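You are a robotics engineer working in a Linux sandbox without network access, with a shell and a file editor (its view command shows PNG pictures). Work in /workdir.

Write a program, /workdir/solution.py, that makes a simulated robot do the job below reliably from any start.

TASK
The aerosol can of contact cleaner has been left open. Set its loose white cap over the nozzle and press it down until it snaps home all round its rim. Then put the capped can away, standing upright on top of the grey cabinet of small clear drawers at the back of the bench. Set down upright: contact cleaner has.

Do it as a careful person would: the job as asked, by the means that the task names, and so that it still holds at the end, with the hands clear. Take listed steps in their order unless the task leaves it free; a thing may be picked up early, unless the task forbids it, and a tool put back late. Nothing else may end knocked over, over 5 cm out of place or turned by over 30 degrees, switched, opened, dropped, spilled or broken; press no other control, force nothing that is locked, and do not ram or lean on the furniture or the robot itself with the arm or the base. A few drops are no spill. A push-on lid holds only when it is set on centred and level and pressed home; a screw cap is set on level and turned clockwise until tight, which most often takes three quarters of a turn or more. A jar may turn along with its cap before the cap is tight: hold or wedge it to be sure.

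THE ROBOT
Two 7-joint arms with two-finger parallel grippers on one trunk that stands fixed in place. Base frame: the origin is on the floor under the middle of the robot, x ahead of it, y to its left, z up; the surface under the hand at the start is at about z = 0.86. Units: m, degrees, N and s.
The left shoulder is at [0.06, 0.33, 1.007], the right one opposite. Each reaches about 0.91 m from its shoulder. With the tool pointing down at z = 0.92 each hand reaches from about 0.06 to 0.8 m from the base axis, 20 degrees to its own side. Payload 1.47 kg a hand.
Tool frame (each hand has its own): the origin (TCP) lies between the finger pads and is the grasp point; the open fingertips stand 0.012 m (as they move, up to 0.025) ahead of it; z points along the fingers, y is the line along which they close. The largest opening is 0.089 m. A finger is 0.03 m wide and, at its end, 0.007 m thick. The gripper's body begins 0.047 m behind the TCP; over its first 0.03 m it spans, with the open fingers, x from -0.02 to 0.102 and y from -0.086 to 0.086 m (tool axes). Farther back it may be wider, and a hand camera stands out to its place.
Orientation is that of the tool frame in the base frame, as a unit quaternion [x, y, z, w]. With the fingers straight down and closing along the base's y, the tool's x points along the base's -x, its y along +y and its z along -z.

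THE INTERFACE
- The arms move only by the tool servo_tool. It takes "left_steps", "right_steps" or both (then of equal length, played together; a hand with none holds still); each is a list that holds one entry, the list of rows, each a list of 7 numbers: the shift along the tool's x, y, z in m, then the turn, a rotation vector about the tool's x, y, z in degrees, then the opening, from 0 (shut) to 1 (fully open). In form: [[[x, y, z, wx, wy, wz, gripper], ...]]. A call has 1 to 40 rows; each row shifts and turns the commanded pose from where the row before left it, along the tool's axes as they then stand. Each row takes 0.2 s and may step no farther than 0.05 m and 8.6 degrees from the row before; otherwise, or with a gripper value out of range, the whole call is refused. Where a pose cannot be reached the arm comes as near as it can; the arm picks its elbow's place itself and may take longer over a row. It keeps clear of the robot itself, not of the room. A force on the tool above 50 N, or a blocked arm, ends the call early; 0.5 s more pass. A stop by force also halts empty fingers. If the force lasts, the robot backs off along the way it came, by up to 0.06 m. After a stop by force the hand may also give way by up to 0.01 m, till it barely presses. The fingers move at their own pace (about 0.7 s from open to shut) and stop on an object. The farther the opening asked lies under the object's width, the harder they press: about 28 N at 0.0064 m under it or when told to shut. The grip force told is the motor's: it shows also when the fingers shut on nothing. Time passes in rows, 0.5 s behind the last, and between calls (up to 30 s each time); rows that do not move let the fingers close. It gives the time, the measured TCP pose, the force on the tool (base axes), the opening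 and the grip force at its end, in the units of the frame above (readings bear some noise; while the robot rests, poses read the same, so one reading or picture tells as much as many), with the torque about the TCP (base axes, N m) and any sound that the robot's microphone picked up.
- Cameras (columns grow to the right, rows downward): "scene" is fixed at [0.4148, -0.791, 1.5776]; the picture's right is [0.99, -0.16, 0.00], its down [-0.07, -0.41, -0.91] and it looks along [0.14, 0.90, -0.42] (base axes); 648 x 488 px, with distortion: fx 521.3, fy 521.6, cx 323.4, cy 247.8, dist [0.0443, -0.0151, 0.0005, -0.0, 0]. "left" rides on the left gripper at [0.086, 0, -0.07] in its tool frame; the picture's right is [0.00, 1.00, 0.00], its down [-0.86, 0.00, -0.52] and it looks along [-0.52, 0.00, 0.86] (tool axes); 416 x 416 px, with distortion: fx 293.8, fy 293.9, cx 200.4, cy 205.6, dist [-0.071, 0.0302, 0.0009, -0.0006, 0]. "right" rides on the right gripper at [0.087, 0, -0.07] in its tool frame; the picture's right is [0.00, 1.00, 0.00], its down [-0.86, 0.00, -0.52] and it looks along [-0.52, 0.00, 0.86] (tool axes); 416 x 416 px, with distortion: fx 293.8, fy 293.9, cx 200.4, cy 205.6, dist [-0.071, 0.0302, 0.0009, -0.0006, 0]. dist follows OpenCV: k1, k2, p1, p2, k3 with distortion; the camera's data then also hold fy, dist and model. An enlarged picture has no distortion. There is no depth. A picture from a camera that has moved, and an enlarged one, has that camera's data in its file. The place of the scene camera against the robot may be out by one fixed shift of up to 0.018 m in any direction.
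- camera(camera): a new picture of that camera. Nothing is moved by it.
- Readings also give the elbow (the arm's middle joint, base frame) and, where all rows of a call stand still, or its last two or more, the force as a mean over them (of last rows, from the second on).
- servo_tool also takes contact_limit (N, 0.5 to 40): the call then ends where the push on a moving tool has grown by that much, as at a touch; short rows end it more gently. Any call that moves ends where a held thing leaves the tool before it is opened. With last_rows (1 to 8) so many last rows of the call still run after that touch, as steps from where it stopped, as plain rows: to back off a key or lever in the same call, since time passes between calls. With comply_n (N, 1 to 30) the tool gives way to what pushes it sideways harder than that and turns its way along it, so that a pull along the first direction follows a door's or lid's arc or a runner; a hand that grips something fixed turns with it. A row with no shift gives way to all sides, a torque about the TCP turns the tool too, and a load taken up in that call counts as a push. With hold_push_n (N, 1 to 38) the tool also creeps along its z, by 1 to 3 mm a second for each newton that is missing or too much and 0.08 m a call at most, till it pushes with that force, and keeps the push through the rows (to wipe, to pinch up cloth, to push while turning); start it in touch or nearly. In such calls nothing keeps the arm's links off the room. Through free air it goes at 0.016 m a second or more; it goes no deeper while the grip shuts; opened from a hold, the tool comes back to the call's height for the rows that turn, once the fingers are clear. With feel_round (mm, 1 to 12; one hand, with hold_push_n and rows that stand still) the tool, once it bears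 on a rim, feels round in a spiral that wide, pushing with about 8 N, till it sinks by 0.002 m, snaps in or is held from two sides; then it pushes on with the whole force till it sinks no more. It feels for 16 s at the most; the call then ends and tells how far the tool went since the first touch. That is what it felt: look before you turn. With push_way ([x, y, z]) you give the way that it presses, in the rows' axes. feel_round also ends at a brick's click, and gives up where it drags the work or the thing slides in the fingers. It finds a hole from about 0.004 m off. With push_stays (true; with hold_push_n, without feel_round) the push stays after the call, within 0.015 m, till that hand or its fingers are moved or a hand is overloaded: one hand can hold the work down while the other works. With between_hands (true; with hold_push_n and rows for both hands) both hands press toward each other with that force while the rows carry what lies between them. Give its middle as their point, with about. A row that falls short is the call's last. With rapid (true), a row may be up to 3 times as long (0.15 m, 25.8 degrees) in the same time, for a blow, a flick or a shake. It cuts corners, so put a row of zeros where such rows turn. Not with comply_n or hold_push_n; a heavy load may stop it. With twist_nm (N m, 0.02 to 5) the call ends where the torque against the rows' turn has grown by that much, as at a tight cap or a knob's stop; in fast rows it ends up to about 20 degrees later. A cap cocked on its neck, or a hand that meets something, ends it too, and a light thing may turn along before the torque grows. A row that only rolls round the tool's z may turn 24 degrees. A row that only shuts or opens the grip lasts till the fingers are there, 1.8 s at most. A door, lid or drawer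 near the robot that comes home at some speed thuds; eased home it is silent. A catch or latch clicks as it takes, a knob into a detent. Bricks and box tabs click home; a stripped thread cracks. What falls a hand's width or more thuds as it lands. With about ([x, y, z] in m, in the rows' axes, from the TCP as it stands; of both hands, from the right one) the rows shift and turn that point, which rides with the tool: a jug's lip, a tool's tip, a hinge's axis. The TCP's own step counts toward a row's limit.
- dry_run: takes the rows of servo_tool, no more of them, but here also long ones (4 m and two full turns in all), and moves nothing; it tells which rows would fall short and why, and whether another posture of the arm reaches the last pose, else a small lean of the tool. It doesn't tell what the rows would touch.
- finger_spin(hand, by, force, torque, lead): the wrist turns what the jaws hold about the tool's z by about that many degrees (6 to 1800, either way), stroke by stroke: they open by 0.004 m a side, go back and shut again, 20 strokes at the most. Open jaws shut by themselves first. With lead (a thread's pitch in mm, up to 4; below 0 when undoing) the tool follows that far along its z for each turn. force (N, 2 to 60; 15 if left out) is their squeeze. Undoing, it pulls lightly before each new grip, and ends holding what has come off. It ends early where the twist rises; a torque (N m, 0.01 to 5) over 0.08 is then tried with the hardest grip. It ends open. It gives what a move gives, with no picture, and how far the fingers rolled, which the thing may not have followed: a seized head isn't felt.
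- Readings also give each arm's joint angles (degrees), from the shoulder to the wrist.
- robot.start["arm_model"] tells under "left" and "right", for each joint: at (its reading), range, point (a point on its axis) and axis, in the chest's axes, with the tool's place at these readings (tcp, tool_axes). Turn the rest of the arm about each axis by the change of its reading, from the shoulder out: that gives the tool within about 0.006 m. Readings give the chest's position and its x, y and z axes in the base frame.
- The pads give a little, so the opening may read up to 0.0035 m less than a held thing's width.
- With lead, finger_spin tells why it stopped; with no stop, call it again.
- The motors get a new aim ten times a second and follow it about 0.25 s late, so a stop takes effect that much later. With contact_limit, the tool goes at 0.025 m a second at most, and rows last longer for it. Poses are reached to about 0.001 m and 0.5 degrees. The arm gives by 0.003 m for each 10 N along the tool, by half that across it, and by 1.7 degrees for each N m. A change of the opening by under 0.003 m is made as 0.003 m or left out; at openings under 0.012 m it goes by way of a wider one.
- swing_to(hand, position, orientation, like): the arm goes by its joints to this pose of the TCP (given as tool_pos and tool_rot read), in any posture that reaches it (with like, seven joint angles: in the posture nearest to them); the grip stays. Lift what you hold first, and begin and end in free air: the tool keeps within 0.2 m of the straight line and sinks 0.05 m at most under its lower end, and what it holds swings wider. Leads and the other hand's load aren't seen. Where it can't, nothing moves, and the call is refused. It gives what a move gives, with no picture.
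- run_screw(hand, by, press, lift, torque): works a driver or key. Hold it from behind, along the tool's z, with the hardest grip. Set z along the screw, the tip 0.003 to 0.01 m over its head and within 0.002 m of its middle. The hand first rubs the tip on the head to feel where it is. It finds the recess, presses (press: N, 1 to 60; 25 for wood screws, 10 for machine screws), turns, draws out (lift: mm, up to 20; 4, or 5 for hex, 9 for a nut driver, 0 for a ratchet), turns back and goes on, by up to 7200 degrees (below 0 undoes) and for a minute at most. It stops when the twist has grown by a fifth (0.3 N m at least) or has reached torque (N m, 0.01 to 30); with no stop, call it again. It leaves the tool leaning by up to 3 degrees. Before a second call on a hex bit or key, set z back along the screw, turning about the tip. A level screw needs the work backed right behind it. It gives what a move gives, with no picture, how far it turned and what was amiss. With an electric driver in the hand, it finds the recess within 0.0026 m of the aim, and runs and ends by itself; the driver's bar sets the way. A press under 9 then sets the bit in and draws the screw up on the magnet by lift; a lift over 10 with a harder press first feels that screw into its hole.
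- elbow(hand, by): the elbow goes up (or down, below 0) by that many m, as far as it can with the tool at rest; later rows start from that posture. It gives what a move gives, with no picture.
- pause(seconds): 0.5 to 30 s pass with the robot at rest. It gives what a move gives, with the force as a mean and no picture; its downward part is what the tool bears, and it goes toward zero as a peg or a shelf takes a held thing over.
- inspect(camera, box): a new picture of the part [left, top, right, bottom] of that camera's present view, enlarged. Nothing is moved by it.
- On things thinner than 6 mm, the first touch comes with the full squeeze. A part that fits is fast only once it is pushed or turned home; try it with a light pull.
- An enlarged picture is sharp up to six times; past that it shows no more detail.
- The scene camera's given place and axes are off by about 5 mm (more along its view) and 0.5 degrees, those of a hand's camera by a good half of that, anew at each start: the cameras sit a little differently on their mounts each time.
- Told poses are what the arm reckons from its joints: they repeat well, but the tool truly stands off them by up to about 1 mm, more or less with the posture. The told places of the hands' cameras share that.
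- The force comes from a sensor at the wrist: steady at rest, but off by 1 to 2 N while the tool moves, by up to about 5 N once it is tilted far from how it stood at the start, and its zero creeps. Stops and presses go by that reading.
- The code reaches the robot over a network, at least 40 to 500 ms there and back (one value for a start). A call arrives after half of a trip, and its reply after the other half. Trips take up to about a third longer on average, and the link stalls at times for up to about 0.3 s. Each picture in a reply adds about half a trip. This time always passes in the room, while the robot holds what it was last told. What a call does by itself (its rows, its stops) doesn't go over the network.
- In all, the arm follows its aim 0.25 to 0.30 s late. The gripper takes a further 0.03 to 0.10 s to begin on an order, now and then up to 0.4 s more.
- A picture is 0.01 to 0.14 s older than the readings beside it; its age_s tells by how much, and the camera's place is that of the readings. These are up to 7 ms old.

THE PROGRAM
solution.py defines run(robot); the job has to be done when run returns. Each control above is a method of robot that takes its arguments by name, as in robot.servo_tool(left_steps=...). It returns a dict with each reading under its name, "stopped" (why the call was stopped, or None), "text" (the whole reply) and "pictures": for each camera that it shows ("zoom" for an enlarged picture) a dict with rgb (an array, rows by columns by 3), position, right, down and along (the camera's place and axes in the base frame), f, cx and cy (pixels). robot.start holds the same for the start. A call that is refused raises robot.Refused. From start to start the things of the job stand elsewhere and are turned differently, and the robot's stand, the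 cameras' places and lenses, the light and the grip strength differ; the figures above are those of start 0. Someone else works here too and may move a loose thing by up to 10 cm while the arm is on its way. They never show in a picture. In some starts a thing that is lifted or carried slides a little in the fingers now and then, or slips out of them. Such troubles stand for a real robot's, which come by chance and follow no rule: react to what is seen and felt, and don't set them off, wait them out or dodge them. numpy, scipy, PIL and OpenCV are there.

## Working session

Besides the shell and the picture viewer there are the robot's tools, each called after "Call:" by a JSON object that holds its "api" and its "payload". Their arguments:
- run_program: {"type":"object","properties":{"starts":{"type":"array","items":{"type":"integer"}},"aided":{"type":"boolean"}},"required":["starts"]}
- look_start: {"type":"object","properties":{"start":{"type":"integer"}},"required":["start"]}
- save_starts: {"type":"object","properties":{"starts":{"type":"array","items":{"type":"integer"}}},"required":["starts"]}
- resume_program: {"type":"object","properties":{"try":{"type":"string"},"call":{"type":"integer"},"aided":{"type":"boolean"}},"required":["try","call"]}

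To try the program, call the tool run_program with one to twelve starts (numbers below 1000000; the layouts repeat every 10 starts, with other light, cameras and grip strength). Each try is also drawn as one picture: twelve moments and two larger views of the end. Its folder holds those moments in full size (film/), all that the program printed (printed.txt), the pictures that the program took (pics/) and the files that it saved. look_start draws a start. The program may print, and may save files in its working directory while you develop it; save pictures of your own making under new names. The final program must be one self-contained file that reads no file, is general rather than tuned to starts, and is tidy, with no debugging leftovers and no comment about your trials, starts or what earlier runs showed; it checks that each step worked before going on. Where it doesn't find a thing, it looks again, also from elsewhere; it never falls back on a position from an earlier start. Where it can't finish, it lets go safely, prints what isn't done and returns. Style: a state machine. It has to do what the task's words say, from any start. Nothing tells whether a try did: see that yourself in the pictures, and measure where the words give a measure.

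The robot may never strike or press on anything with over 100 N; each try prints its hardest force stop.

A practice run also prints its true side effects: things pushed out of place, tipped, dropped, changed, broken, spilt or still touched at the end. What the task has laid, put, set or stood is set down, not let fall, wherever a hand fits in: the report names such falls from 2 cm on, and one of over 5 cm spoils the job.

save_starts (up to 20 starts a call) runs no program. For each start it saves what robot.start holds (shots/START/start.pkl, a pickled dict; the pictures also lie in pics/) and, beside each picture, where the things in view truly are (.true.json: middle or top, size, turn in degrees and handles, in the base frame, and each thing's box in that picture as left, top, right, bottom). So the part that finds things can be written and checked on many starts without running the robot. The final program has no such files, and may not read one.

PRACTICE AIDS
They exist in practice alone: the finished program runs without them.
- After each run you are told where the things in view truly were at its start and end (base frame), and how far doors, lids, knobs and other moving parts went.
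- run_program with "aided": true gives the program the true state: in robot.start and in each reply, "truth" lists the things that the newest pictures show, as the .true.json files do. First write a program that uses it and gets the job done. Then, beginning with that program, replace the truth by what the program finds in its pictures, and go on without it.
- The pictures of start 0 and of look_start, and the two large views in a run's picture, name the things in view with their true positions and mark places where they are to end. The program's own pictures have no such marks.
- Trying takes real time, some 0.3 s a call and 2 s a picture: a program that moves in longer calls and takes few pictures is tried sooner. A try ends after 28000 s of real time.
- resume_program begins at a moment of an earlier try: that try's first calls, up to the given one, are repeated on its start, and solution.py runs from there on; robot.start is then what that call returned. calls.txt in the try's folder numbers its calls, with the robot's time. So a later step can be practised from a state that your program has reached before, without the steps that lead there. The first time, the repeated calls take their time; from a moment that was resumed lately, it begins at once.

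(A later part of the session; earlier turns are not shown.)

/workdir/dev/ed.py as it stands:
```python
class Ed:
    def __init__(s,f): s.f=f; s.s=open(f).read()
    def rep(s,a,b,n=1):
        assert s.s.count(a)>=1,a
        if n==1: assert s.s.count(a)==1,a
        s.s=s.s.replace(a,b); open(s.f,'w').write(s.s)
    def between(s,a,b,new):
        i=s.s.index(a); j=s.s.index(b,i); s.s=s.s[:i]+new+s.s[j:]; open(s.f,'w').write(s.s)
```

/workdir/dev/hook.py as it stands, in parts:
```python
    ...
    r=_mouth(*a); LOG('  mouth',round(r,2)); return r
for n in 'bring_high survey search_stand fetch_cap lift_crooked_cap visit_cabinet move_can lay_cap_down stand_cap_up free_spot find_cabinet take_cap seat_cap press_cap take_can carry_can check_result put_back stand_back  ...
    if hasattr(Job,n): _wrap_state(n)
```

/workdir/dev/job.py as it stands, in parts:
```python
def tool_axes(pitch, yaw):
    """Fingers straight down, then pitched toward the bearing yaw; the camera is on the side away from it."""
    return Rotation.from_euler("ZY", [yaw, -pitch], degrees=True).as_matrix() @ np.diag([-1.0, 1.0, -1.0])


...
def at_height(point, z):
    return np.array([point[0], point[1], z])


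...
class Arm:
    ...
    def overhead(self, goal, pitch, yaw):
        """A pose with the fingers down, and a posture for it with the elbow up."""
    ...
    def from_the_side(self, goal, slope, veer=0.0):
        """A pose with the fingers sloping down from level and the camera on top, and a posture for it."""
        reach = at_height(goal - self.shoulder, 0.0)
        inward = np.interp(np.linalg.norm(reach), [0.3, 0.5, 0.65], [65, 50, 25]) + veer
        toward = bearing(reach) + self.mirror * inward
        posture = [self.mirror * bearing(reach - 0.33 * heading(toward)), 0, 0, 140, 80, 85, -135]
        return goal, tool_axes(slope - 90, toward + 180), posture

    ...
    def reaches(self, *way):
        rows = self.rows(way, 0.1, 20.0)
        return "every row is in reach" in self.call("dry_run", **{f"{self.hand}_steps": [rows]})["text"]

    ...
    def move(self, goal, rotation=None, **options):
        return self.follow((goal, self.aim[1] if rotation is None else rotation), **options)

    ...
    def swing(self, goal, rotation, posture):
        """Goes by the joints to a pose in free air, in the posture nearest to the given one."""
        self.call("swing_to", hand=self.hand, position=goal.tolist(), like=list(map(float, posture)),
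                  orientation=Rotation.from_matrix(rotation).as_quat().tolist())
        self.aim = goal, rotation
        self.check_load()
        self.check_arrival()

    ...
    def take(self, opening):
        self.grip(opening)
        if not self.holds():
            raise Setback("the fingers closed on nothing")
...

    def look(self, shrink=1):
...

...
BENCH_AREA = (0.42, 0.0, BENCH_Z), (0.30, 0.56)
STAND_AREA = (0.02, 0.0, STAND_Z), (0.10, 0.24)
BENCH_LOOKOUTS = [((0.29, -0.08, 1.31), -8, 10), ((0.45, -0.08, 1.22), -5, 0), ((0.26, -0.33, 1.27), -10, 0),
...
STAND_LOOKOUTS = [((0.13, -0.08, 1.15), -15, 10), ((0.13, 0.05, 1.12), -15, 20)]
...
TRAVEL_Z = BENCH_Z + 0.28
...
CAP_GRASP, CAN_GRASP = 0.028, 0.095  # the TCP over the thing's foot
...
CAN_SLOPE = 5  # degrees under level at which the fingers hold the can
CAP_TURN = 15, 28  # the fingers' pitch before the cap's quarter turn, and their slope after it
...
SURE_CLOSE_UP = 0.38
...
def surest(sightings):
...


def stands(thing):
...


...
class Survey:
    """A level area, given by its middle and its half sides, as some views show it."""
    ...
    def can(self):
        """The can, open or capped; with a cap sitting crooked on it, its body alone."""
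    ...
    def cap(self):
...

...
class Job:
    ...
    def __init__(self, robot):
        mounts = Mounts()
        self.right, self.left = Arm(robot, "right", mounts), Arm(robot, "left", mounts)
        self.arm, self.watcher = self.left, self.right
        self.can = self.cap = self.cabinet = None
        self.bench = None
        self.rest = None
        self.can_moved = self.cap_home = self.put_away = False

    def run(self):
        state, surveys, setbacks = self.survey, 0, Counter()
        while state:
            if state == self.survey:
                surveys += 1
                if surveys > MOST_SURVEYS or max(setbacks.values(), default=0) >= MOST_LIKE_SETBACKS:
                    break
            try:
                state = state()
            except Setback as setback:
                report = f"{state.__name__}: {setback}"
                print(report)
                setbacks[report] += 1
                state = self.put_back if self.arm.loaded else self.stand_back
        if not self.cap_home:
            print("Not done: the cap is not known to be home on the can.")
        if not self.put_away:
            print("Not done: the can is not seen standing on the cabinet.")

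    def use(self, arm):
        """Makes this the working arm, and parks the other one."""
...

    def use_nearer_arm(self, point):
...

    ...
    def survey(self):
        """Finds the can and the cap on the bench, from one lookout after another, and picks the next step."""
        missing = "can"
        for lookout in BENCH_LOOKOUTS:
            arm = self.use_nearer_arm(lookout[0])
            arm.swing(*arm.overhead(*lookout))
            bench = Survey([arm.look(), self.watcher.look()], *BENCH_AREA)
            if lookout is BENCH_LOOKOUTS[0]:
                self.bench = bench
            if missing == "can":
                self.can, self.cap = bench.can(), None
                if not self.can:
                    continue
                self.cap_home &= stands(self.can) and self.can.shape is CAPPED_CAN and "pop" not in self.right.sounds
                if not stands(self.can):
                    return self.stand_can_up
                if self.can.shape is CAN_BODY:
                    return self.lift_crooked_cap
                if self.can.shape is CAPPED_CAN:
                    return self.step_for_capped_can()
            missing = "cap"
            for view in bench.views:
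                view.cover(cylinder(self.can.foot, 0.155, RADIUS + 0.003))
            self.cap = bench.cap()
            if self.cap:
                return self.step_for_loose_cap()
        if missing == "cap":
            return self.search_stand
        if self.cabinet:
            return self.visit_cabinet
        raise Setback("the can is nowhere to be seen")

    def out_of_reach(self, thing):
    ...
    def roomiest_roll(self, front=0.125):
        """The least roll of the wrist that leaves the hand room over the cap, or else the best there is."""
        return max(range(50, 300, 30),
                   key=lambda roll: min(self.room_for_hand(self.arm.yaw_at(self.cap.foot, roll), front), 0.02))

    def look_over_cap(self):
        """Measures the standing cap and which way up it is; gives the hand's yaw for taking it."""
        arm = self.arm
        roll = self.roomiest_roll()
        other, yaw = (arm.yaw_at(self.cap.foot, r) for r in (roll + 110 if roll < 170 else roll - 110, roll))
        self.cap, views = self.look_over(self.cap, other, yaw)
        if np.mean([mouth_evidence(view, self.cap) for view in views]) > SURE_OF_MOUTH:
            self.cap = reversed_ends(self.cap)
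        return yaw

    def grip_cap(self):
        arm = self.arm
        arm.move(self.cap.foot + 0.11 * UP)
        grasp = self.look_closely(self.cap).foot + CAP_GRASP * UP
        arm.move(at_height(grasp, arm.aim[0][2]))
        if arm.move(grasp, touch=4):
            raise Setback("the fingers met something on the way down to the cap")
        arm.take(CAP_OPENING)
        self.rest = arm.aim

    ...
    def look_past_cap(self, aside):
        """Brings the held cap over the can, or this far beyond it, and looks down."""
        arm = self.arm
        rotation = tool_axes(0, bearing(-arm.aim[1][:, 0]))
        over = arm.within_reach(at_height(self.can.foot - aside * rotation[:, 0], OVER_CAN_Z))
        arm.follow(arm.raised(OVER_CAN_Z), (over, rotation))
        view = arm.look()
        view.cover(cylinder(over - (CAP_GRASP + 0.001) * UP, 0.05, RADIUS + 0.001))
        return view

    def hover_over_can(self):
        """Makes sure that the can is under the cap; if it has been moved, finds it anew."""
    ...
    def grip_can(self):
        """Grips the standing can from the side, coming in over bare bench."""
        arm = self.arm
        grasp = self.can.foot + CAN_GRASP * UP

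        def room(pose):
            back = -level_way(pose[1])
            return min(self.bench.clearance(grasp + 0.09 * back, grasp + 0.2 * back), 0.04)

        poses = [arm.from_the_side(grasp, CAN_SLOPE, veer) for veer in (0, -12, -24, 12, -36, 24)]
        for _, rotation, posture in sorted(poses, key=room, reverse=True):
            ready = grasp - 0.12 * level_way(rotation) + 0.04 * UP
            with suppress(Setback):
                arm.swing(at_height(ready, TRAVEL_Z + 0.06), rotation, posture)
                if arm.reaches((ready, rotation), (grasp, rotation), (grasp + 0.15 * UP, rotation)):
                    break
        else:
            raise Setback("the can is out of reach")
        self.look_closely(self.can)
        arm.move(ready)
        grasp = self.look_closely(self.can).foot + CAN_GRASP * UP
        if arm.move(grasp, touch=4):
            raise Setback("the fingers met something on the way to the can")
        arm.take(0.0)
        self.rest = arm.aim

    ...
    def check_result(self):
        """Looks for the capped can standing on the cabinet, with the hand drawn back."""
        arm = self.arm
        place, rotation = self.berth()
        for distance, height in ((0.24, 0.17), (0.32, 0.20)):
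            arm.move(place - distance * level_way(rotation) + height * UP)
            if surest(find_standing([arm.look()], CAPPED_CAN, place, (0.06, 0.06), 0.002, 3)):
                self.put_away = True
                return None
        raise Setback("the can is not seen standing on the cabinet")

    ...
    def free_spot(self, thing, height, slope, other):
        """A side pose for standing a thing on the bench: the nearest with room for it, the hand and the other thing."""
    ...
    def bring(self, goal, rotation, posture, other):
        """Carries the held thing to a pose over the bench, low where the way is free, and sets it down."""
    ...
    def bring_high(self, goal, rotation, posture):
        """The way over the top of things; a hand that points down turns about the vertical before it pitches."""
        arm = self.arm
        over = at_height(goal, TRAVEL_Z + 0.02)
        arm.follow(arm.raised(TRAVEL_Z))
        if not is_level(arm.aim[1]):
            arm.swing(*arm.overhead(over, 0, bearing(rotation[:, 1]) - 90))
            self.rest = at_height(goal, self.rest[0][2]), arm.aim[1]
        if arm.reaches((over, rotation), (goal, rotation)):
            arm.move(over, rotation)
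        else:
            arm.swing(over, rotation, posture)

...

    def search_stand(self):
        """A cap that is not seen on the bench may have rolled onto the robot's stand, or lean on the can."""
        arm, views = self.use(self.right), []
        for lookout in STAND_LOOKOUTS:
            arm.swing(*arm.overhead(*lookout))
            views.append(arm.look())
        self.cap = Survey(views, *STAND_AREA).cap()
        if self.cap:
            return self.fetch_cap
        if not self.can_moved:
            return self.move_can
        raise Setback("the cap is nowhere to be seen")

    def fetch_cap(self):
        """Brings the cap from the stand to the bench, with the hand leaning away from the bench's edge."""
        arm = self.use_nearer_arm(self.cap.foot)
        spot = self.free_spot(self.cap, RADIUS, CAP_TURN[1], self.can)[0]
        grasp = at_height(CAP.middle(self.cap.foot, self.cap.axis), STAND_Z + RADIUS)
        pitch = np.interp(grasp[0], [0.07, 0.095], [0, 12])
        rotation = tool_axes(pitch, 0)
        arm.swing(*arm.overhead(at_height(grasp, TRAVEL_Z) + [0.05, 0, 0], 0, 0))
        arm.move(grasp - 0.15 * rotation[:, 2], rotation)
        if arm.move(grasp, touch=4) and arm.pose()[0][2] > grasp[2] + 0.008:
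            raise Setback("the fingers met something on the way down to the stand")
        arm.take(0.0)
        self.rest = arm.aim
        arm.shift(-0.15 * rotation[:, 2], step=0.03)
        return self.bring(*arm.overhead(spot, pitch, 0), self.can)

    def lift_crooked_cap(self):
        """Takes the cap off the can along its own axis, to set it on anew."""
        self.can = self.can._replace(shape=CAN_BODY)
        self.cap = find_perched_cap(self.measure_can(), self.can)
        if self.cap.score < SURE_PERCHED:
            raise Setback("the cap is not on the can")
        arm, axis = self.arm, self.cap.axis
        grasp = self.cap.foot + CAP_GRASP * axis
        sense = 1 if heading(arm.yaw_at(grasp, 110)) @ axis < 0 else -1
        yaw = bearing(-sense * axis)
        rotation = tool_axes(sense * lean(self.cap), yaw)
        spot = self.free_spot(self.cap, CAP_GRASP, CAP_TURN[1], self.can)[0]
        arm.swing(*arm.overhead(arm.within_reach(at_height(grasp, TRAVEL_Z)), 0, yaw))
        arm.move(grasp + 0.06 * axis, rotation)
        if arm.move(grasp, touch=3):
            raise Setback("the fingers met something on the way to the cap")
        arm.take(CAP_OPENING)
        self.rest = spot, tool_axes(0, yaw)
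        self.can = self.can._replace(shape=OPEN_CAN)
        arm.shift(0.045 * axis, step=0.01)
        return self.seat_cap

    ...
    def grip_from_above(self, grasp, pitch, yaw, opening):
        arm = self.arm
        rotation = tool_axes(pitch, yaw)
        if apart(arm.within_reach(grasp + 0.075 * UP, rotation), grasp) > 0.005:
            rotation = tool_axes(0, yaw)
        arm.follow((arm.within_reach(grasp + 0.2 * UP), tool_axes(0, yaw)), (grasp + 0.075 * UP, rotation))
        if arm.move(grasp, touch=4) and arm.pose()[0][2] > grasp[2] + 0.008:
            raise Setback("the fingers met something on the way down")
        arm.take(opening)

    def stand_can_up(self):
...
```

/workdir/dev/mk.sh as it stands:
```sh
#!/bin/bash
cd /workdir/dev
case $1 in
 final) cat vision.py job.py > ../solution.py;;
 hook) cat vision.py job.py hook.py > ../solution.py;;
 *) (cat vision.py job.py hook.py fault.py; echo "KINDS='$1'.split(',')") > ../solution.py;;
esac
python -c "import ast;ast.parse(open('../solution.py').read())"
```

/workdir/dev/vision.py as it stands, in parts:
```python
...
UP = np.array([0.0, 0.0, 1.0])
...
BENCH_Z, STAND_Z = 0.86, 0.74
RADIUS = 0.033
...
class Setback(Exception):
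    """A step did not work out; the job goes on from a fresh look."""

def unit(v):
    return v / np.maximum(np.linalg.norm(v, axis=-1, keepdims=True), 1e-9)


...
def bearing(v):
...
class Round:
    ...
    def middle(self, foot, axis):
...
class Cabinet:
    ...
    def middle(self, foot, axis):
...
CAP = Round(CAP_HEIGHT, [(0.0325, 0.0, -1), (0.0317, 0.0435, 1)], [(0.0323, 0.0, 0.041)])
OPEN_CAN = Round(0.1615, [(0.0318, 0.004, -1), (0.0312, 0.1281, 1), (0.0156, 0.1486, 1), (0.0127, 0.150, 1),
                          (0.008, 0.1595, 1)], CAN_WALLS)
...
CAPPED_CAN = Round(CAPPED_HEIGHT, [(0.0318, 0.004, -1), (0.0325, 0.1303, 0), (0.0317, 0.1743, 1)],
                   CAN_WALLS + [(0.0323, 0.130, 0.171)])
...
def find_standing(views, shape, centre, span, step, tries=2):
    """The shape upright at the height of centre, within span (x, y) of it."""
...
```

View /workdir/view/a.png

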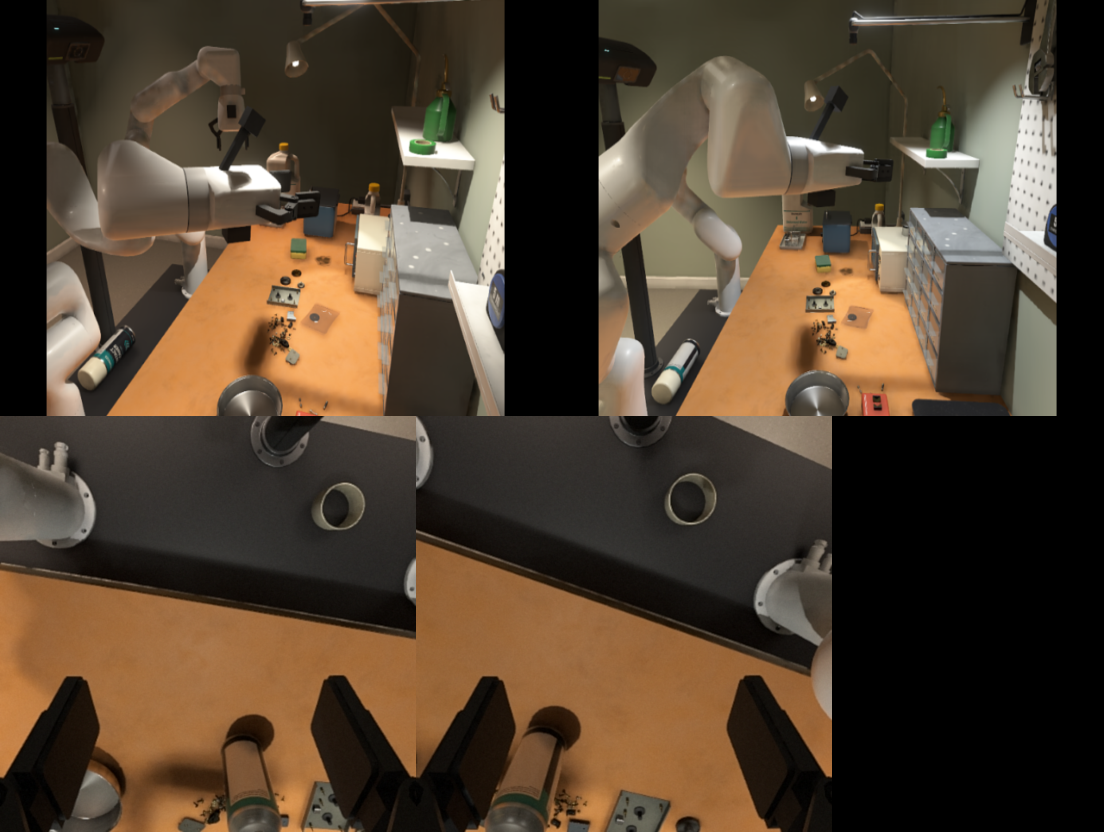

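```bash
cd /workdir/dev; cp vision.py vision_v5.py; cp job.py job_v5.py; python - <<'E'
from ed import Ed
v=Ed('vision.py')
v.rep('''def unit(v):''','''class Blocked(Setback):
    """The hand did not get to a thing; the next try comes in another way."""


def unit(v):''')
j=Ed('job.py')
j.rep('''        self.rest = None
''','''        self.rest = None
        self.blocked = 0
''')
j.rep('''                setbacks[report] += 1
''','''                setbacks[report] += 1
                self.blocked += isinstance(setback, Blocked)
''')
j.rep('''        if missing == "cap":
            return self.search_stand
        if self.cabinet:
            return self.visit_cabinet
        raise Setback("the can is nowhere to be seen")
''','''        return self.search_stand
''')
j.rep('''        missing = "can"
        for lookout''','''        self.can = self.cap = None
        for lookout''')
j.rep('''            if missing == "can":
                self.can, self.cap = bench.can(), None
''','''            if not self.can:
                self.can = bench.can()
''')
j.rep('''            missing = "cap"
''','')
j.rep('''        """The least roll of the wrist that leaves the hand room over the cap, or else the best there is."""
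        return max(range(50, 300, 30),
''','''        """The first roll of the wrist that leaves the hand room over the cap, or else the best there is."""
        return max(np.roll(range(50, 300, 30), -2 * self.blocked),
''')
j.rep('raise Setback("the fingers met something on the way down to the cap")','raise Blocked("the fingers met something on the way down to the cap")')
j.rep('raise Setback("the fingers met something on the way to the can")','raise Blocked("the fingers met something on the way to the can")')
j.rep('''        poses = [arm.from_the_side(grasp, CAN_SLOPE, veer) for veer in (0, -12, -24, 12, -36, 24)]
''','''        veers = np.roll([0, -12, -24, 12, -36, 24], -2 * self.blocked)
        poses = [arm.from_the_side(grasp, CAN_SLOPE, veer) for veer in veers]
''')
j.rep('''            if surest(find_standing([arm.look()], CAPPED_CAN, place, (0.06, 0.06), 0.002, 3)):
''','''            view = arm.look()
            capped, bare = (find_standing([view], shape, place, (0.06, 0.06), 0.002, 3)[0].score
                            for shape in (CAPPED_CAN, OPEN_CAN))
            if capped > max(bare, SURE_CLOSE_UP):
''')
j.rep('''        arm = self.arm
        self.rest = arm.aim
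        low =''','''        arm = self.arm
        low =''')
j.rep('at_height(goal, self.rest[0][2]), arm.aim[1]','at_height(goal, BENCH_Z + RADIUS), arm.aim[1]')
j.rep('''            raise Setback("the fingers met something on the way down")
        arm.take(opening)
''','''            raise Blocked("the fingers met something on the way down")
        arm.take(opening)
        self.rest = arm.aim
''')
j.between('    def search_stand','    def lift_crooked_cap','''    def search_stand(self):
        """What is not seen on the bench may have rolled onto the robot's stand; a cap may also lean on the can."""
        arm, views = self.use(self.right), []
        for lookout in STAND_LOOKOUTS:
            arm.swing(*arm.overhead(*lookout))
            views.append(arm.look())
        stand = Survey(views, *STAND_AREA)
        if not self.can:
            self.can = stand.can()
            if self.can and not stands(self.can):
                return self.fetch_can
            if self.cabinet:
                return self.visit_cabinet
            raise Setback("the can is nowhere to be seen")
        self.cap = stand.cap()
        if self.cap:
            return self.fetch_cap
        if not self.can_moved:
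            return self.move_can
        raise Setback("the cap is nowhere to be seen")

    def lift_from_stand(self, grasp, rotation):
        arm = self.arm
        ready = grasp - 0.15 * rotation[:, 2]
        arm.swing(*arm.overhead(np.array([0.13, grasp[1], TRAVEL_Z]), 0, bearing(rotation[:, 1]) - 90))
        if not arm.reaches((ready, rotation), (grasp, rotation)):
            raise Blocked("that part of the stand is out of reach")
        arm.move(ready, rotation)
        if arm.move(grasp, touch=4) and arm.pose()[0][2] > grasp[2] + 0.012:
            raise Blocked("the fingers met something on the way down to the stand")
        arm.take(0.0)
        self.rest = arm.aim
        arm.move(ready, step=0.03)

    def fetch_cap(self):
        """Brings the cap from the stand to the bench, with the hand leaning away from the bench's edge."""
        arm = self.use_nearer_arm(self.cap.foot)
        spot = self.free_spot(self.cap, RADIUS, CAP_TURN[1], self.can)[0]
        grasp = at_height(CAP.middle(self.cap.foot, self.cap.axis), STAND_Z + RADIUS)
        pitch = np.interp(grasp[0], [0.07, 0.095], [0, 12])
        self.lift_from_stand(grasp, tool_axes(pitch, 0))
        return self.bring(*arm.overhead(spot, pitch, 0), self.can)

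    def fetch_can(self):
        """Stands the can on the bench again, with the hand leaning clear of the bench's edge and the robot's mast."""
        axis = self.can.axis
        arms = (self.right, self.left) if axis[1] > 0 else (self.left, self.right)
        self.use(arms[self.blocked % 2])
        self.cap_home = False
        pose = self.free_spot(self.can, CAN_GRASP, CAN_SLOPE, None)
        grasp = self.can.foot + CAN_GRASP * axis + 0.002 * UP
        tilt = np.interp(grasp[0], [-0.05, 0.03, 0.06, 0.095], [-20, 0, 25, 40])
        about_can = Rotation.from_rotvec(-tilt * axis[1] * axis, degrees=True).as_matrix()
        self.lift_from_stand(grasp, about_can @ tool_axes(CAN_SLOPE, bearing(-axis)))
        return self.bring(*pose, None)

''')
j.rep('STAND_AREA = (0.02, 0.0, STAND_Z), (0.10, 0.24)','STAND_AREA = (0.01, 0.0, STAND_Z), (0.11, 0.24)')
E
sed -i "s/for n in 'bring_high /for n in 'fetch_can bring_high /" hook.py; ./mk.sh hook; cd ../runs; for r in 029_start50 029_start64 029_start66 029_start63; do echo $r $(grep -m1 -n "" /dev/null) $(awk '/== survey/{s=t} /s (servo|swing)/{t=$1} /== visit_cabinet|fingers met/{print s; exit}' $r/log.txt); done; grep -E " (99|100|101)\.[0-9] s" 029_start50/calls.txt | tr '\n' ';'; echo; grep -E " (129|130|131)\.[0-9] s" 029_start66/calls.txt | tr '\n' ';'; echo; grep -E " [89][0-9]\.[0-9] s" 029_start64/calls.txt | tr '\n' ';'; echo;  grep -E " [34][0-9]\.[0-9] s" 029_start63/calls.txt | tr '\n' ';'
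```

```text
029_start50 100s
029_start64 93s
029_start66 130s
029_start63 48s
54 99.9 s servo_tool;
67 129.4 s servo_tool;68 130.5 s servo_tool;
47 80.2 s servo_tool;48 81.4 s servo_tool;49 84.3 s servo_tool;50 84.4 s dry_run;51 88.2 s servo_tool;52 90.0 s servo_tool;53 92.0 s servo_tool;54 92.9 s servo_tool;55 95.7 s swing_to;56 95.8 s camera;57 96.0 s camera;58 99.7 s swing_to;59 99.8 s camera;
16 31.0 s servo_tool;17 32.7 s servo_tool;18 34.8 s servo_tool;19 36.8 s swing_to;20 39.3 s servo_tool;21 42.2 s servo_tool;22 45.1 s servo_tool;23 46.8 s servo_tool;24 47.9 s servo_tool;
```

Call:
{"api": "resume_program", "payload": {"try": "029_start66", "call": 68, "aided": true}}

```text
start 66: the program ran to its end; ended at 385 s after 110 calls; force stops 0; side effects: none; picture: runs/030_start66/film.png
truly, at the start (base frame, m): contact cleaner can middle [0.238, -0.008, 0.941], turned 32.0 degrees; small parts cabinet top top [0.864, 0.005, 1.16], turned -90.0 degrees; sponge middle [0.46, 0.43, 0.876]; drive pulley middle [0.45, 0.235, 0.867], turned -90.0 degrees; brass gear middle [0.48, 0.29, 0.866], turned -90.0 degrees; nylon pinion middle [0.51, 0.225, 0.866], turned -90.0 degrees; stripped tape transport middle [0.465, 0.15, 0.868], turned -87.0 degrees; bath lid middle [0.518, 0.66, 0.992], turned to -0.0 degrees (shut 0.0, open 100.0)
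truly, at the end (base frame, m): contact cleaner can middle [0.848, -0.114, 1.241], turned 81.0 degrees; small parts cabinet top top [0.864, 0.005, 1.16], turned -90.0 degrees; lid middle [0.848, -0.114, 1.313], turned -45.0 degrees; tape measure middle [0.879, -0.42, 1.301], turned -90.0 degrees; top right small parts cabinet drawer middle [0.859, -0.141, 1.108], slid to 0.0 (shut 0.0, open 0.125); adjustable spanner middle [0.914, -0.233, 1.567], turned -175.0 degrees; top third small parts cabinet drawer middle [0.859, -0.044, 1.108], slid to 0.0 (shut 0.0, open 0.125); second right small parts cabinet drawer middle [0.859, -0.141, 1.035], slid to 0.0 (shut 0.0, open 0.125); insulating tape middle [0.836, 0.116, 1.329], turned -71.0 degrees; second third small parts cabinet drawer middle [0.859, -0.044, 1.035], slid to 0.0 (shut 0.0, open 0.125); top second small parts cabinet drawer middle [0.859, 0.053, 1.108], slid to 0.0 (shut 0.0, open 0.125); test key middle [0.622, -0.328, 0.901], slid to -0.0 (shut 0.0, open 0.002); sponge middle [0.46, 0.43, 0.876]; third right small parts cabinet drawer middle [0.859, -0.141, 0.962], slid to 0.0 (shut 0.0, open 0.125)
truly, parts that move: bath lid turns from 0 (shut) to 100 (open) degrees: -0 at the start, -0 to -0 on the way, -0 at the end; joint yoke turns from -40 (shut) to 40 (open) degrees: 2.2 at the start, 2.2 to 2.2 on the way, 2.2 at the end; input selector turns from -55 (shut) to 55 (open) degrees: -55 at the start, -55 to -55 on the way, -55 at the end; top right small parts cabinet drawer slides from 0 (shut) to 125 (open) mm: 0 at the start, 0 to 0 on the way, 0 at the end; top third small parts cabinet drawer slides from 0 (shut) to 125 (open) mm: 0 at the start, 0 to 0 on the way, 0 at the end; dryer start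 key slides from 0 (shut) to 2 (open) mm: -0 at the start, -0 to -0 on the way, -0 at the end; dryer door turns from 0 (shut) to 110 (open) degrees: 0 at the start, 0 to 0 on the way, 0 at the end; second right small parts cabinet drawer slides from 0 (shut) to 125 (open) mm: 0 at the start, 0 to 0 on the way, 0 at the end
search_stand fetch_can fetch_can: that part of the stand is out of reach
search_stand fetch_can bring_high bears True
```

Call:
{"api": "resume_program", "payload": {"try": "029_start50", "call": 54, "aided": true}}

```text
start 50: the program ran to its end; ended at 591 s after 208 calls; force stops 0; side effects: lubricant can tipped; lubricant can is still touched; lubricant can/cap is still touched; picture: runs/031_start50/film.png
truly, at the start (base frame, m): contact cleaner can middle [0.374, 0.024, 0.941], turned 51.0 degrees; small parts cabinet top top [0.864, 0.055, 1.16], turned -90.0 degrees
truly, at the end (base frame, m): contact cleaner can middle [0.036, -0.163, 0.773], turned -179.0 degrees; small parts cabinet top top [0.864, 0.055, 1.16], turned -90.0 degrees; lid middle [0.037, -0.235, 0.773], turned 2.0 degrees; input selector middle [0.475, -0.42, 0.891], turned to -55.0 degrees (shut -55.0, open 55.0); flat screwdriver middle [0.425, -0.53, 0.875], turned -87.0 degrees; volume knob middle [0.475, -0.485, 0.891], turned to -135.0 degrees (shut -135.0, open 135.0); screw dish middle [0.485, -0.22, 0.881], turned -91.0 degrees
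truly, parts that move: joint yoke turns from -40 (shut) to 40 (open) degrees: 2.2 at the start, 2.2 to 2.2 on the way, 2.2 at the end; test key slides from 0 (shut) to 2 (open) mm: -0 at the start, -0 to -0 on the way, -0 at the end; input selector turns from -55 (shut) to 55 (open) degrees: -55 at the start, -55 to -55 on the way, -55 at the end; top right small parts cabinet drawer slides from 0 (shut) to 125 (open) mm: 0 at the start, 0 to 0 on the way, 0 at the end; volume knob turns from -135 (shut) to 135 (open) degrees: -135 at the start, -135 to -135 on the way, -135 at the end; dryer start key slides from 0 (shut) to 2 (open) mm: -0 at the start, -0 to -0 on the way, -0 at the end; top third small parts cabinet drawer slides from 0 (shut) to 125 (open) mm: 0 at the start, 0 to 0 on the way, 0 at the end; second right small parts cabinet drawer slides from 0 (shut) to 125 (open) mm: 0 at the start, 0 to 0 on the way, 0 at the end
search_stand fetch_can fetch_can: that part of the stand is out of reach
search_stand fetch_can bring_high bears True
carry_can: the held thing slipped out of the fingers
search_stand fetch_can fetch_can: that part of the stand is out of reach
search_stand fetch_can fetch_can: that part of the stand is out of reach
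search_stand fetch_can fetch_can: that part of the stand is out of reach
search_stand fetch_can fetch_can: that part of the stand is out of reach
Not done: the cap is not known to be home on the can.
Not done: the can is not seen standing on the cabinet.
```

Call:
{"api": "resume_program", "payload": {"try": "029_start64", "call": 54, "aided": true}}

```text
start 64: the program ran to its end; ended at 391 s after 130 calls; force stops 0; side effects: lubricant can tipped; lubricant can is still touched; lubricant can was dropped, not set down; picture: runs/032_start64/film.png
truly, at the start (base frame, m): contact cleaner can middle [0.192, -0.016, 0.941], turned 11.0 degrees; small parts cabinet top top [0.864, 0.005, 1.16], turned -90.0 degrees; sponge middle [0.46, 0.43, 0.876]; drive pulley middle [0.45, 0.235, 0.867], turned -90.0 degrees; brass gear middle [0.48, 0.29, 0.866], turned -90.0 degrees; nylon pinion middle [0.51, 0.225, 0.866], turned -90.0 degrees; stripped tape transport middle [0.465, 0.15, 0.868], turned -87.0 degrees; bath lid middle [0.518, 0.66, 0.992], turned to -0.0 degrees (shut 0.0, open 100.0)
truly, at the end (base frame, m): contact cleaner can middle [0.094, 0.033, 0.772], turned 23.0 degrees; small parts cabinet top top [0.864, 0.005, 1.16], turned -90.0 degrees; lid middle [0.066, 0.099, 0.772], turned -157.0 degrees; sponge middle [0.46, 0.43, 0.876]; thin panel nut middle [0.474, 0.044, 0.861], turned -70.0 degrees; stripped tape transport middle [0.465, 0.15, 0.868], turned -87.0 degrees; catch block middle [0.483, 0.048, 0.864], turned -74.0 degrees
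truly, parts that move: bath lid turns from 0 (shut) to 100 (open) degrees: -0 at the start, -0 to -0 on the way, -0 at the end; joint yoke turns from -40 (shut) to 40 (open) degrees: 2.2 at the start, 2.2 to 2.2 on the way, 2.2 at the end; input selector turns from -55 (shut) to 55 (open) degrees: -55 at the start, -55 to -55 on the way, -55 at the end; test key slides from 0 (shut) to 2 (open) mm: -0 at the start, -0 to -0 on the way, -0 at the end; top right small parts cabinet drawer slides from 0 (shut) to 125 (open) mm: 0 at the start, 0 to 0 on the way, 0 at the end; top third small parts cabinet drawer slides from 0 (shut) to 125 (open) mm: 0 at the start, 0 to 0 on the way, 0 at the end; second right small parts cabinet drawer slides from 0 (shut) to 125 (open) mm: 0 at the start, 0 to 0 on the way, 0 at the end; second third small parts cabinet drawer slides from 0 (shut) to 125 (open) mm: 0 at the start, 0 to 0 on the way, 0 at the end
search_stand fetch_can fetch_can: that part of the stand is out of reach
search_stand fetch_can fetch_can: that part of the stand is out of reach
search_stand fetch_can fetch_can: that part of the stand is out of reach
search_stand fetch_can fetch_can: that part of the stand is out of reach
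search_stand fetch_can fetch_can: that part of the stand is out of reach
Not done: the cap is not known to be home on the can.
Not done: the can is not seen standing on the cabinet.
```

Call:
{"api": "resume_program", "payload": {"try": "029_start63", "call": 24, "aided": true}}

```text
start 63: the program ran to its end; ended at 179 s after 78 calls; force stops 0; side effects: none; picture: runs/033_start63/film.png
truly, at the start (base frame, m): contact cleaner can middle [0.394, 0.059, 0.941], turned -10.0 degrees; small parts cabinet top top [0.864, 0.055, 1.16], turned -90.0 degrees; drive pulley middle [0.45, 0.285, 0.867], turned -90.0 degrees; brass gear middle [0.48, 0.34, 0.866], turned -90.0 degrees; sponge middle [0.46, 0.48, 0.876]; nylon pinion middle [0.51, 0.275, 0.866], turned -90.0 degrees; stripped tape transport middle [0.465, 0.2, 0.868], turned -87.0 degrees
truly, at the end (base frame, m): contact cleaner can middle [0.84, -0.066, 1.241], turned -43.0 degrees; small parts cabinet top top [0.864, 0.055, 1.16], turned -90.0 degrees; lid middle [0.84, -0.066, 1.313], turned -104.0 degrees; tape measure middle [0.879, -0.37, 1.301], turned -90.0 degrees; top right small parts cabinet drawer middle [0.859, -0.091, 1.108], slid to 0.0 (shut 0.0, open 0.125); adjustable spanner middle [0.914, -0.183, 1.567], turned -175.0 degrees; top third small parts cabinet drawer middle [0.859, 0.006, 1.108], slid to 0.0 (shut 0.0, open 0.125); second right small parts cabinet drawer middle [0.859, -0.091, 1.035], slid to 0.0 (shut 0.0, open 0.125); insulating tape middle [0.836, 0.166, 1.329], turned -71.0 degrees; second third small parts cabinet drawer middle [0.859, 0.006, 1.035], slid to 0.0 (shut 0.0, open 0.125); top second small parts cabinet drawer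 middle [0.859, 0.103, 1.108], slid to 0.0 (shut 0.0, open 0.125); third right small parts cabinet drawer middle [0.859, -0.091, 0.962], slid to 0.0 (shut 0.0, open 0.125); sponge middle [0.46, 0.48, 0.876]
truly, parts that move: joint yoke turns from -40 (shut) to 40 (open) degrees: 2.2 at the start, 2.2 to 2.2 on the way, 2.2 at the end; input selector turns from -55 (shut) to 55 (open) degrees: -55 at the start, -55 to -55 on the way, -55 at the end; test key slides from 0 (shut) to 2 (open) mm: -0 at the start, -0 to -0 on the way, -0 at the end; volume knob turns from -135 (shut) to 135 (open) degrees: -135 at the start, -135 to -135 on the way, -135 at the end; top right small parts cabinet drawer slides from 0 (shut) to 125 (open) mm: 0 at the start, 0 to 0 on the way, 0 at the end; top third small parts cabinet drawer slides from 0 (shut) to 125 (open) mm: 0 at the start, 0 to 0 on the way, 0 at the end; second right small parts cabinet drawer slides from 0 (shut) to 125 (open) mm: 0 at the start, 0 to 0 on the way, 0 at the end; second third small parts cabinet drawer slides from 0 (shut) to 125 (open) mm: 0 at the start, 0 to 0 on the way, 0 at the end
take_cap: the fingers met something on the way down to the cap
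```

```bash
cd /workdir/runs; for r in 030_start66 031_start50 032_start64; do echo "-- $r"; awk '/== fetch_can/{p=1;n++} /== (stand_back|bring_high|put_back)/{p=0} p&&(n<=2||n==3&&FILENAME~/50/||n==4&&FILENAME~/50/)' $r/log.txt | grep -E "dry|swing|STOP" | sed -E 's/ F=\[[^]]*\]//; s/ w=[0-9.]+ g=[0-9.]+//' | cut -c1-200; done
```

```text
-- 030_start66
 187s swing r [ 0.2197 -0.4003  1.2398] q=[-31 -43  -6 106  12 120  82] 
 191s swing l [ 0.1294 -0.0587  1.1396] q=[ 77 -14   3 104   1  91 -11] 
 dry left hand would fall short: row 2, 3, 4, 5 (row 2: the arm would meet the other arm; short by 0.009 m and 0.0 degrees; another posture of the arm reaches the last pose)
 260s swing r [ 0.1302 -0.0587  1.1404] q=[ 70 -36   3 120   2  96 163] 
 dry every row is in reach
 dry right hand would fall short: row 8, 9, 10 (row 8: joint 7 at its end (1 is at the shoulder); short by 0.018 m and 12.0 degrees; another posture of the arm reaches the last pose)
-- 031_start50
 155s swing r [ 0.2201 -0.3999  1.2398] q=[-31 -43  -6 106  12 120  83] 
 158s swing l [ 0.1296 -0.0776  1.1402] q=[ 77 -11   2 100   0  91 -13] 
 dry left hand would fall short: row 2, 3, 4, 5 (row 2: the arm would meet the other arm; short by 0.054 m and 4.0 degrees; another posture of the arm reaches the last pose)
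 222s swing r [ 0.1299 -0.0766  1.1403] q=[ 68 -39   4 122   2  97 164] 
 dry every row is in reach
 dry right hand would fall short: row 8, 9, 10 (row 8: joint 7 at its end (1 is at the shoulder); short by 0.023 m and 13.0 degrees; another posture of the arm reaches the last pose)
 389s swing r [ 0.1303 -0.1741  1.1402] q=[ 50 -56   6 129   6 107 144] 
 dry right hand would fall short: row 3, 4, 5 (row 3: the arm would meet the robot's body; short by 0.083 m and 2.0 degrees; no clear posture reaches the last pose from here; it does with the tool tur
 452s swing r [ 0.22   -0.4001  1.2401] q=[-30 -43  -7 106  12 120  83] 
 456s swing l [ 0.129  -0.1749  1.1401] q=[78  9  5 78 -1 93 -6] 
 dry left hand would fall short: row 1, 2, 3, 4, 5 (row 1: the arm would meet the other arm; short by 0.057 m and 1.0 degrees; no clear posture reaches the last pose from here; it does with the tool t
-- 032_start64
 145s swing r [0.13   0.0463 1.1402] q=[ 76 -17   2 106   1  91 -34] 
 dry right hand would fall short: row 2, 3, 4, 5 (row 2: the arm would meet the robot's body; short by 0.013 m and 2.0 degrees; no clear posture reaches the last pose from here; it does with the tool 
 198s swing r [ 0.2202 -0.3997  1.2399] q=[-30 -43  -6 106  12 120  83] 
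 204s swing l [0.1304 0.0465 1.14  ] q=[  78  -34   -1  119   -1   95 -170] 
 dry left hand would fall short: row 2, 3, 4, 5 (row 2: the arm would meet the robot's body; short by 0.014 m and 2.0 degrees; no clear posture reaches the last pose from here; it does with the tool t
```

```bash
cd /workdir/dev; python - <<'E'
from ed import Ed
j=Ed('job.py')
j.between('    def fetch_can','    def lift_crooked_cap','''    def fetch_can(self):
        """Brings the can from the stand to the bench, with the hand leaning clear of the bench's edge and the mast.

        It is stood up at once; if the hand only fits in the other way round, it is laid down first.
        """
        axis = self.can.axis
        grasp = self.can.foot + CAN_GRASP * axis + 0.002 * UP
        arm = self.use(self.left if grasp[1] > 0 else self.right)
        self.cap_home = False
        pose, pitch, yaw = self.free_spot(self.can, CAN_GRASP, CAN_SLOPE, None), CAN_SLOPE, bearing(-axis)
        if self.blocked % 2:
            pitch, yaw = 0, bearing(axis)
            pose = arm.overhead(at_height(pose[0], BENCH_Z + RADIUS), pitch, yaw)
        tilt = np.interp(grasp[0], [-0.05, 0.03, 0.06, 0.095], [-20, 0, 25, 40])
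        about_can = Rotation.from_rotvec(-tilt * axis[1] * axis, degrees=True).as_matrix()
        self.lift_from_stand(grasp, about_can @ tool_axes(pitch, yaw))
        return self.bring(*pose, None)

''')
E
./mk.sh hook; awk 'length>120{print FILENAME": "FNR": "length}' vision.py job.py; cd ../runs; awk '/slipped/{p=1} p&&/s servo/{print $1} p&&/== survey/{exit}' 031_start50/log.txt; grep -E " 3[23][0-9]\.[0-9] s" 031_start50/calls.txt | tr '\n' ';'
```

```text
330s
332s
153 322.6 s servo_tool;154 324.5 s servo_tool;155 324.7 s dry_run;156 325.0 s dry_run;157 328.4 s servo_tool;158 330.4 s servo_tool;159 331.5 s servo_tool;160 334.3 s swing_to;161 334.6 s camera;162 335.0 s camera;163 338.8 s swing_to;164 339.1 s camera;165 339.5 s camera;
```

```bash
cd /workdir; ls; ls dev; cat dev/mk.sh; wc -l dev/vision.py dev/job.py solution.py
```

```text
dev
pics
runs
shots
solution.py
start0
view
ba.pkl
cands.pkl
col.py
data.py
e1.py
e2.py
e3.py
e4.py
e5.py
e6.py
e7.py
e8.py
ed.py
fault.py
feats.pkl
grid.py
hook.py
job.py
job_v1.py
job_v2.py
job_v3.py
job_v4.py
job_v5.py
k1.py
k2.py
k3.py
k4.py
k5.py
k6.py
k7.py
kin.py
lib0.py
mc.py
mk.sh
mont.py
pk.py
prof.py
quiet.py
slide.py
slide2.py
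sm.sh
sum.sh
t1.py
t2.py
t3.py
t4.py
t5.py
t6.py
t7.py
t8.py
tri.py
u1.py
u2.py
u3.py
u4.py
vision.py
vision_v1.py
vision_v2.py
vision_v3.py
vision_v4.py
vision_v5.py
x1.py
x2.py
x3.py
x4.py
#!/bin/bash
cd /workdir/dev
case $1 in
 final) cat vision.py job.py > ../solution.py;;
 hook) cat vision.py job.py hook.py > ../solution.py;;
 *) (cat vision.py job.py hook.py fault.py; echo "KINDS='$1'.split(',')") > ../solution.py;;
esac
python -c "import ast;ast.parse(open('../solution.py').read())"
   406 dev/vision.py
   882 dev/job.py
  1335 solution.py
  2623 total
```

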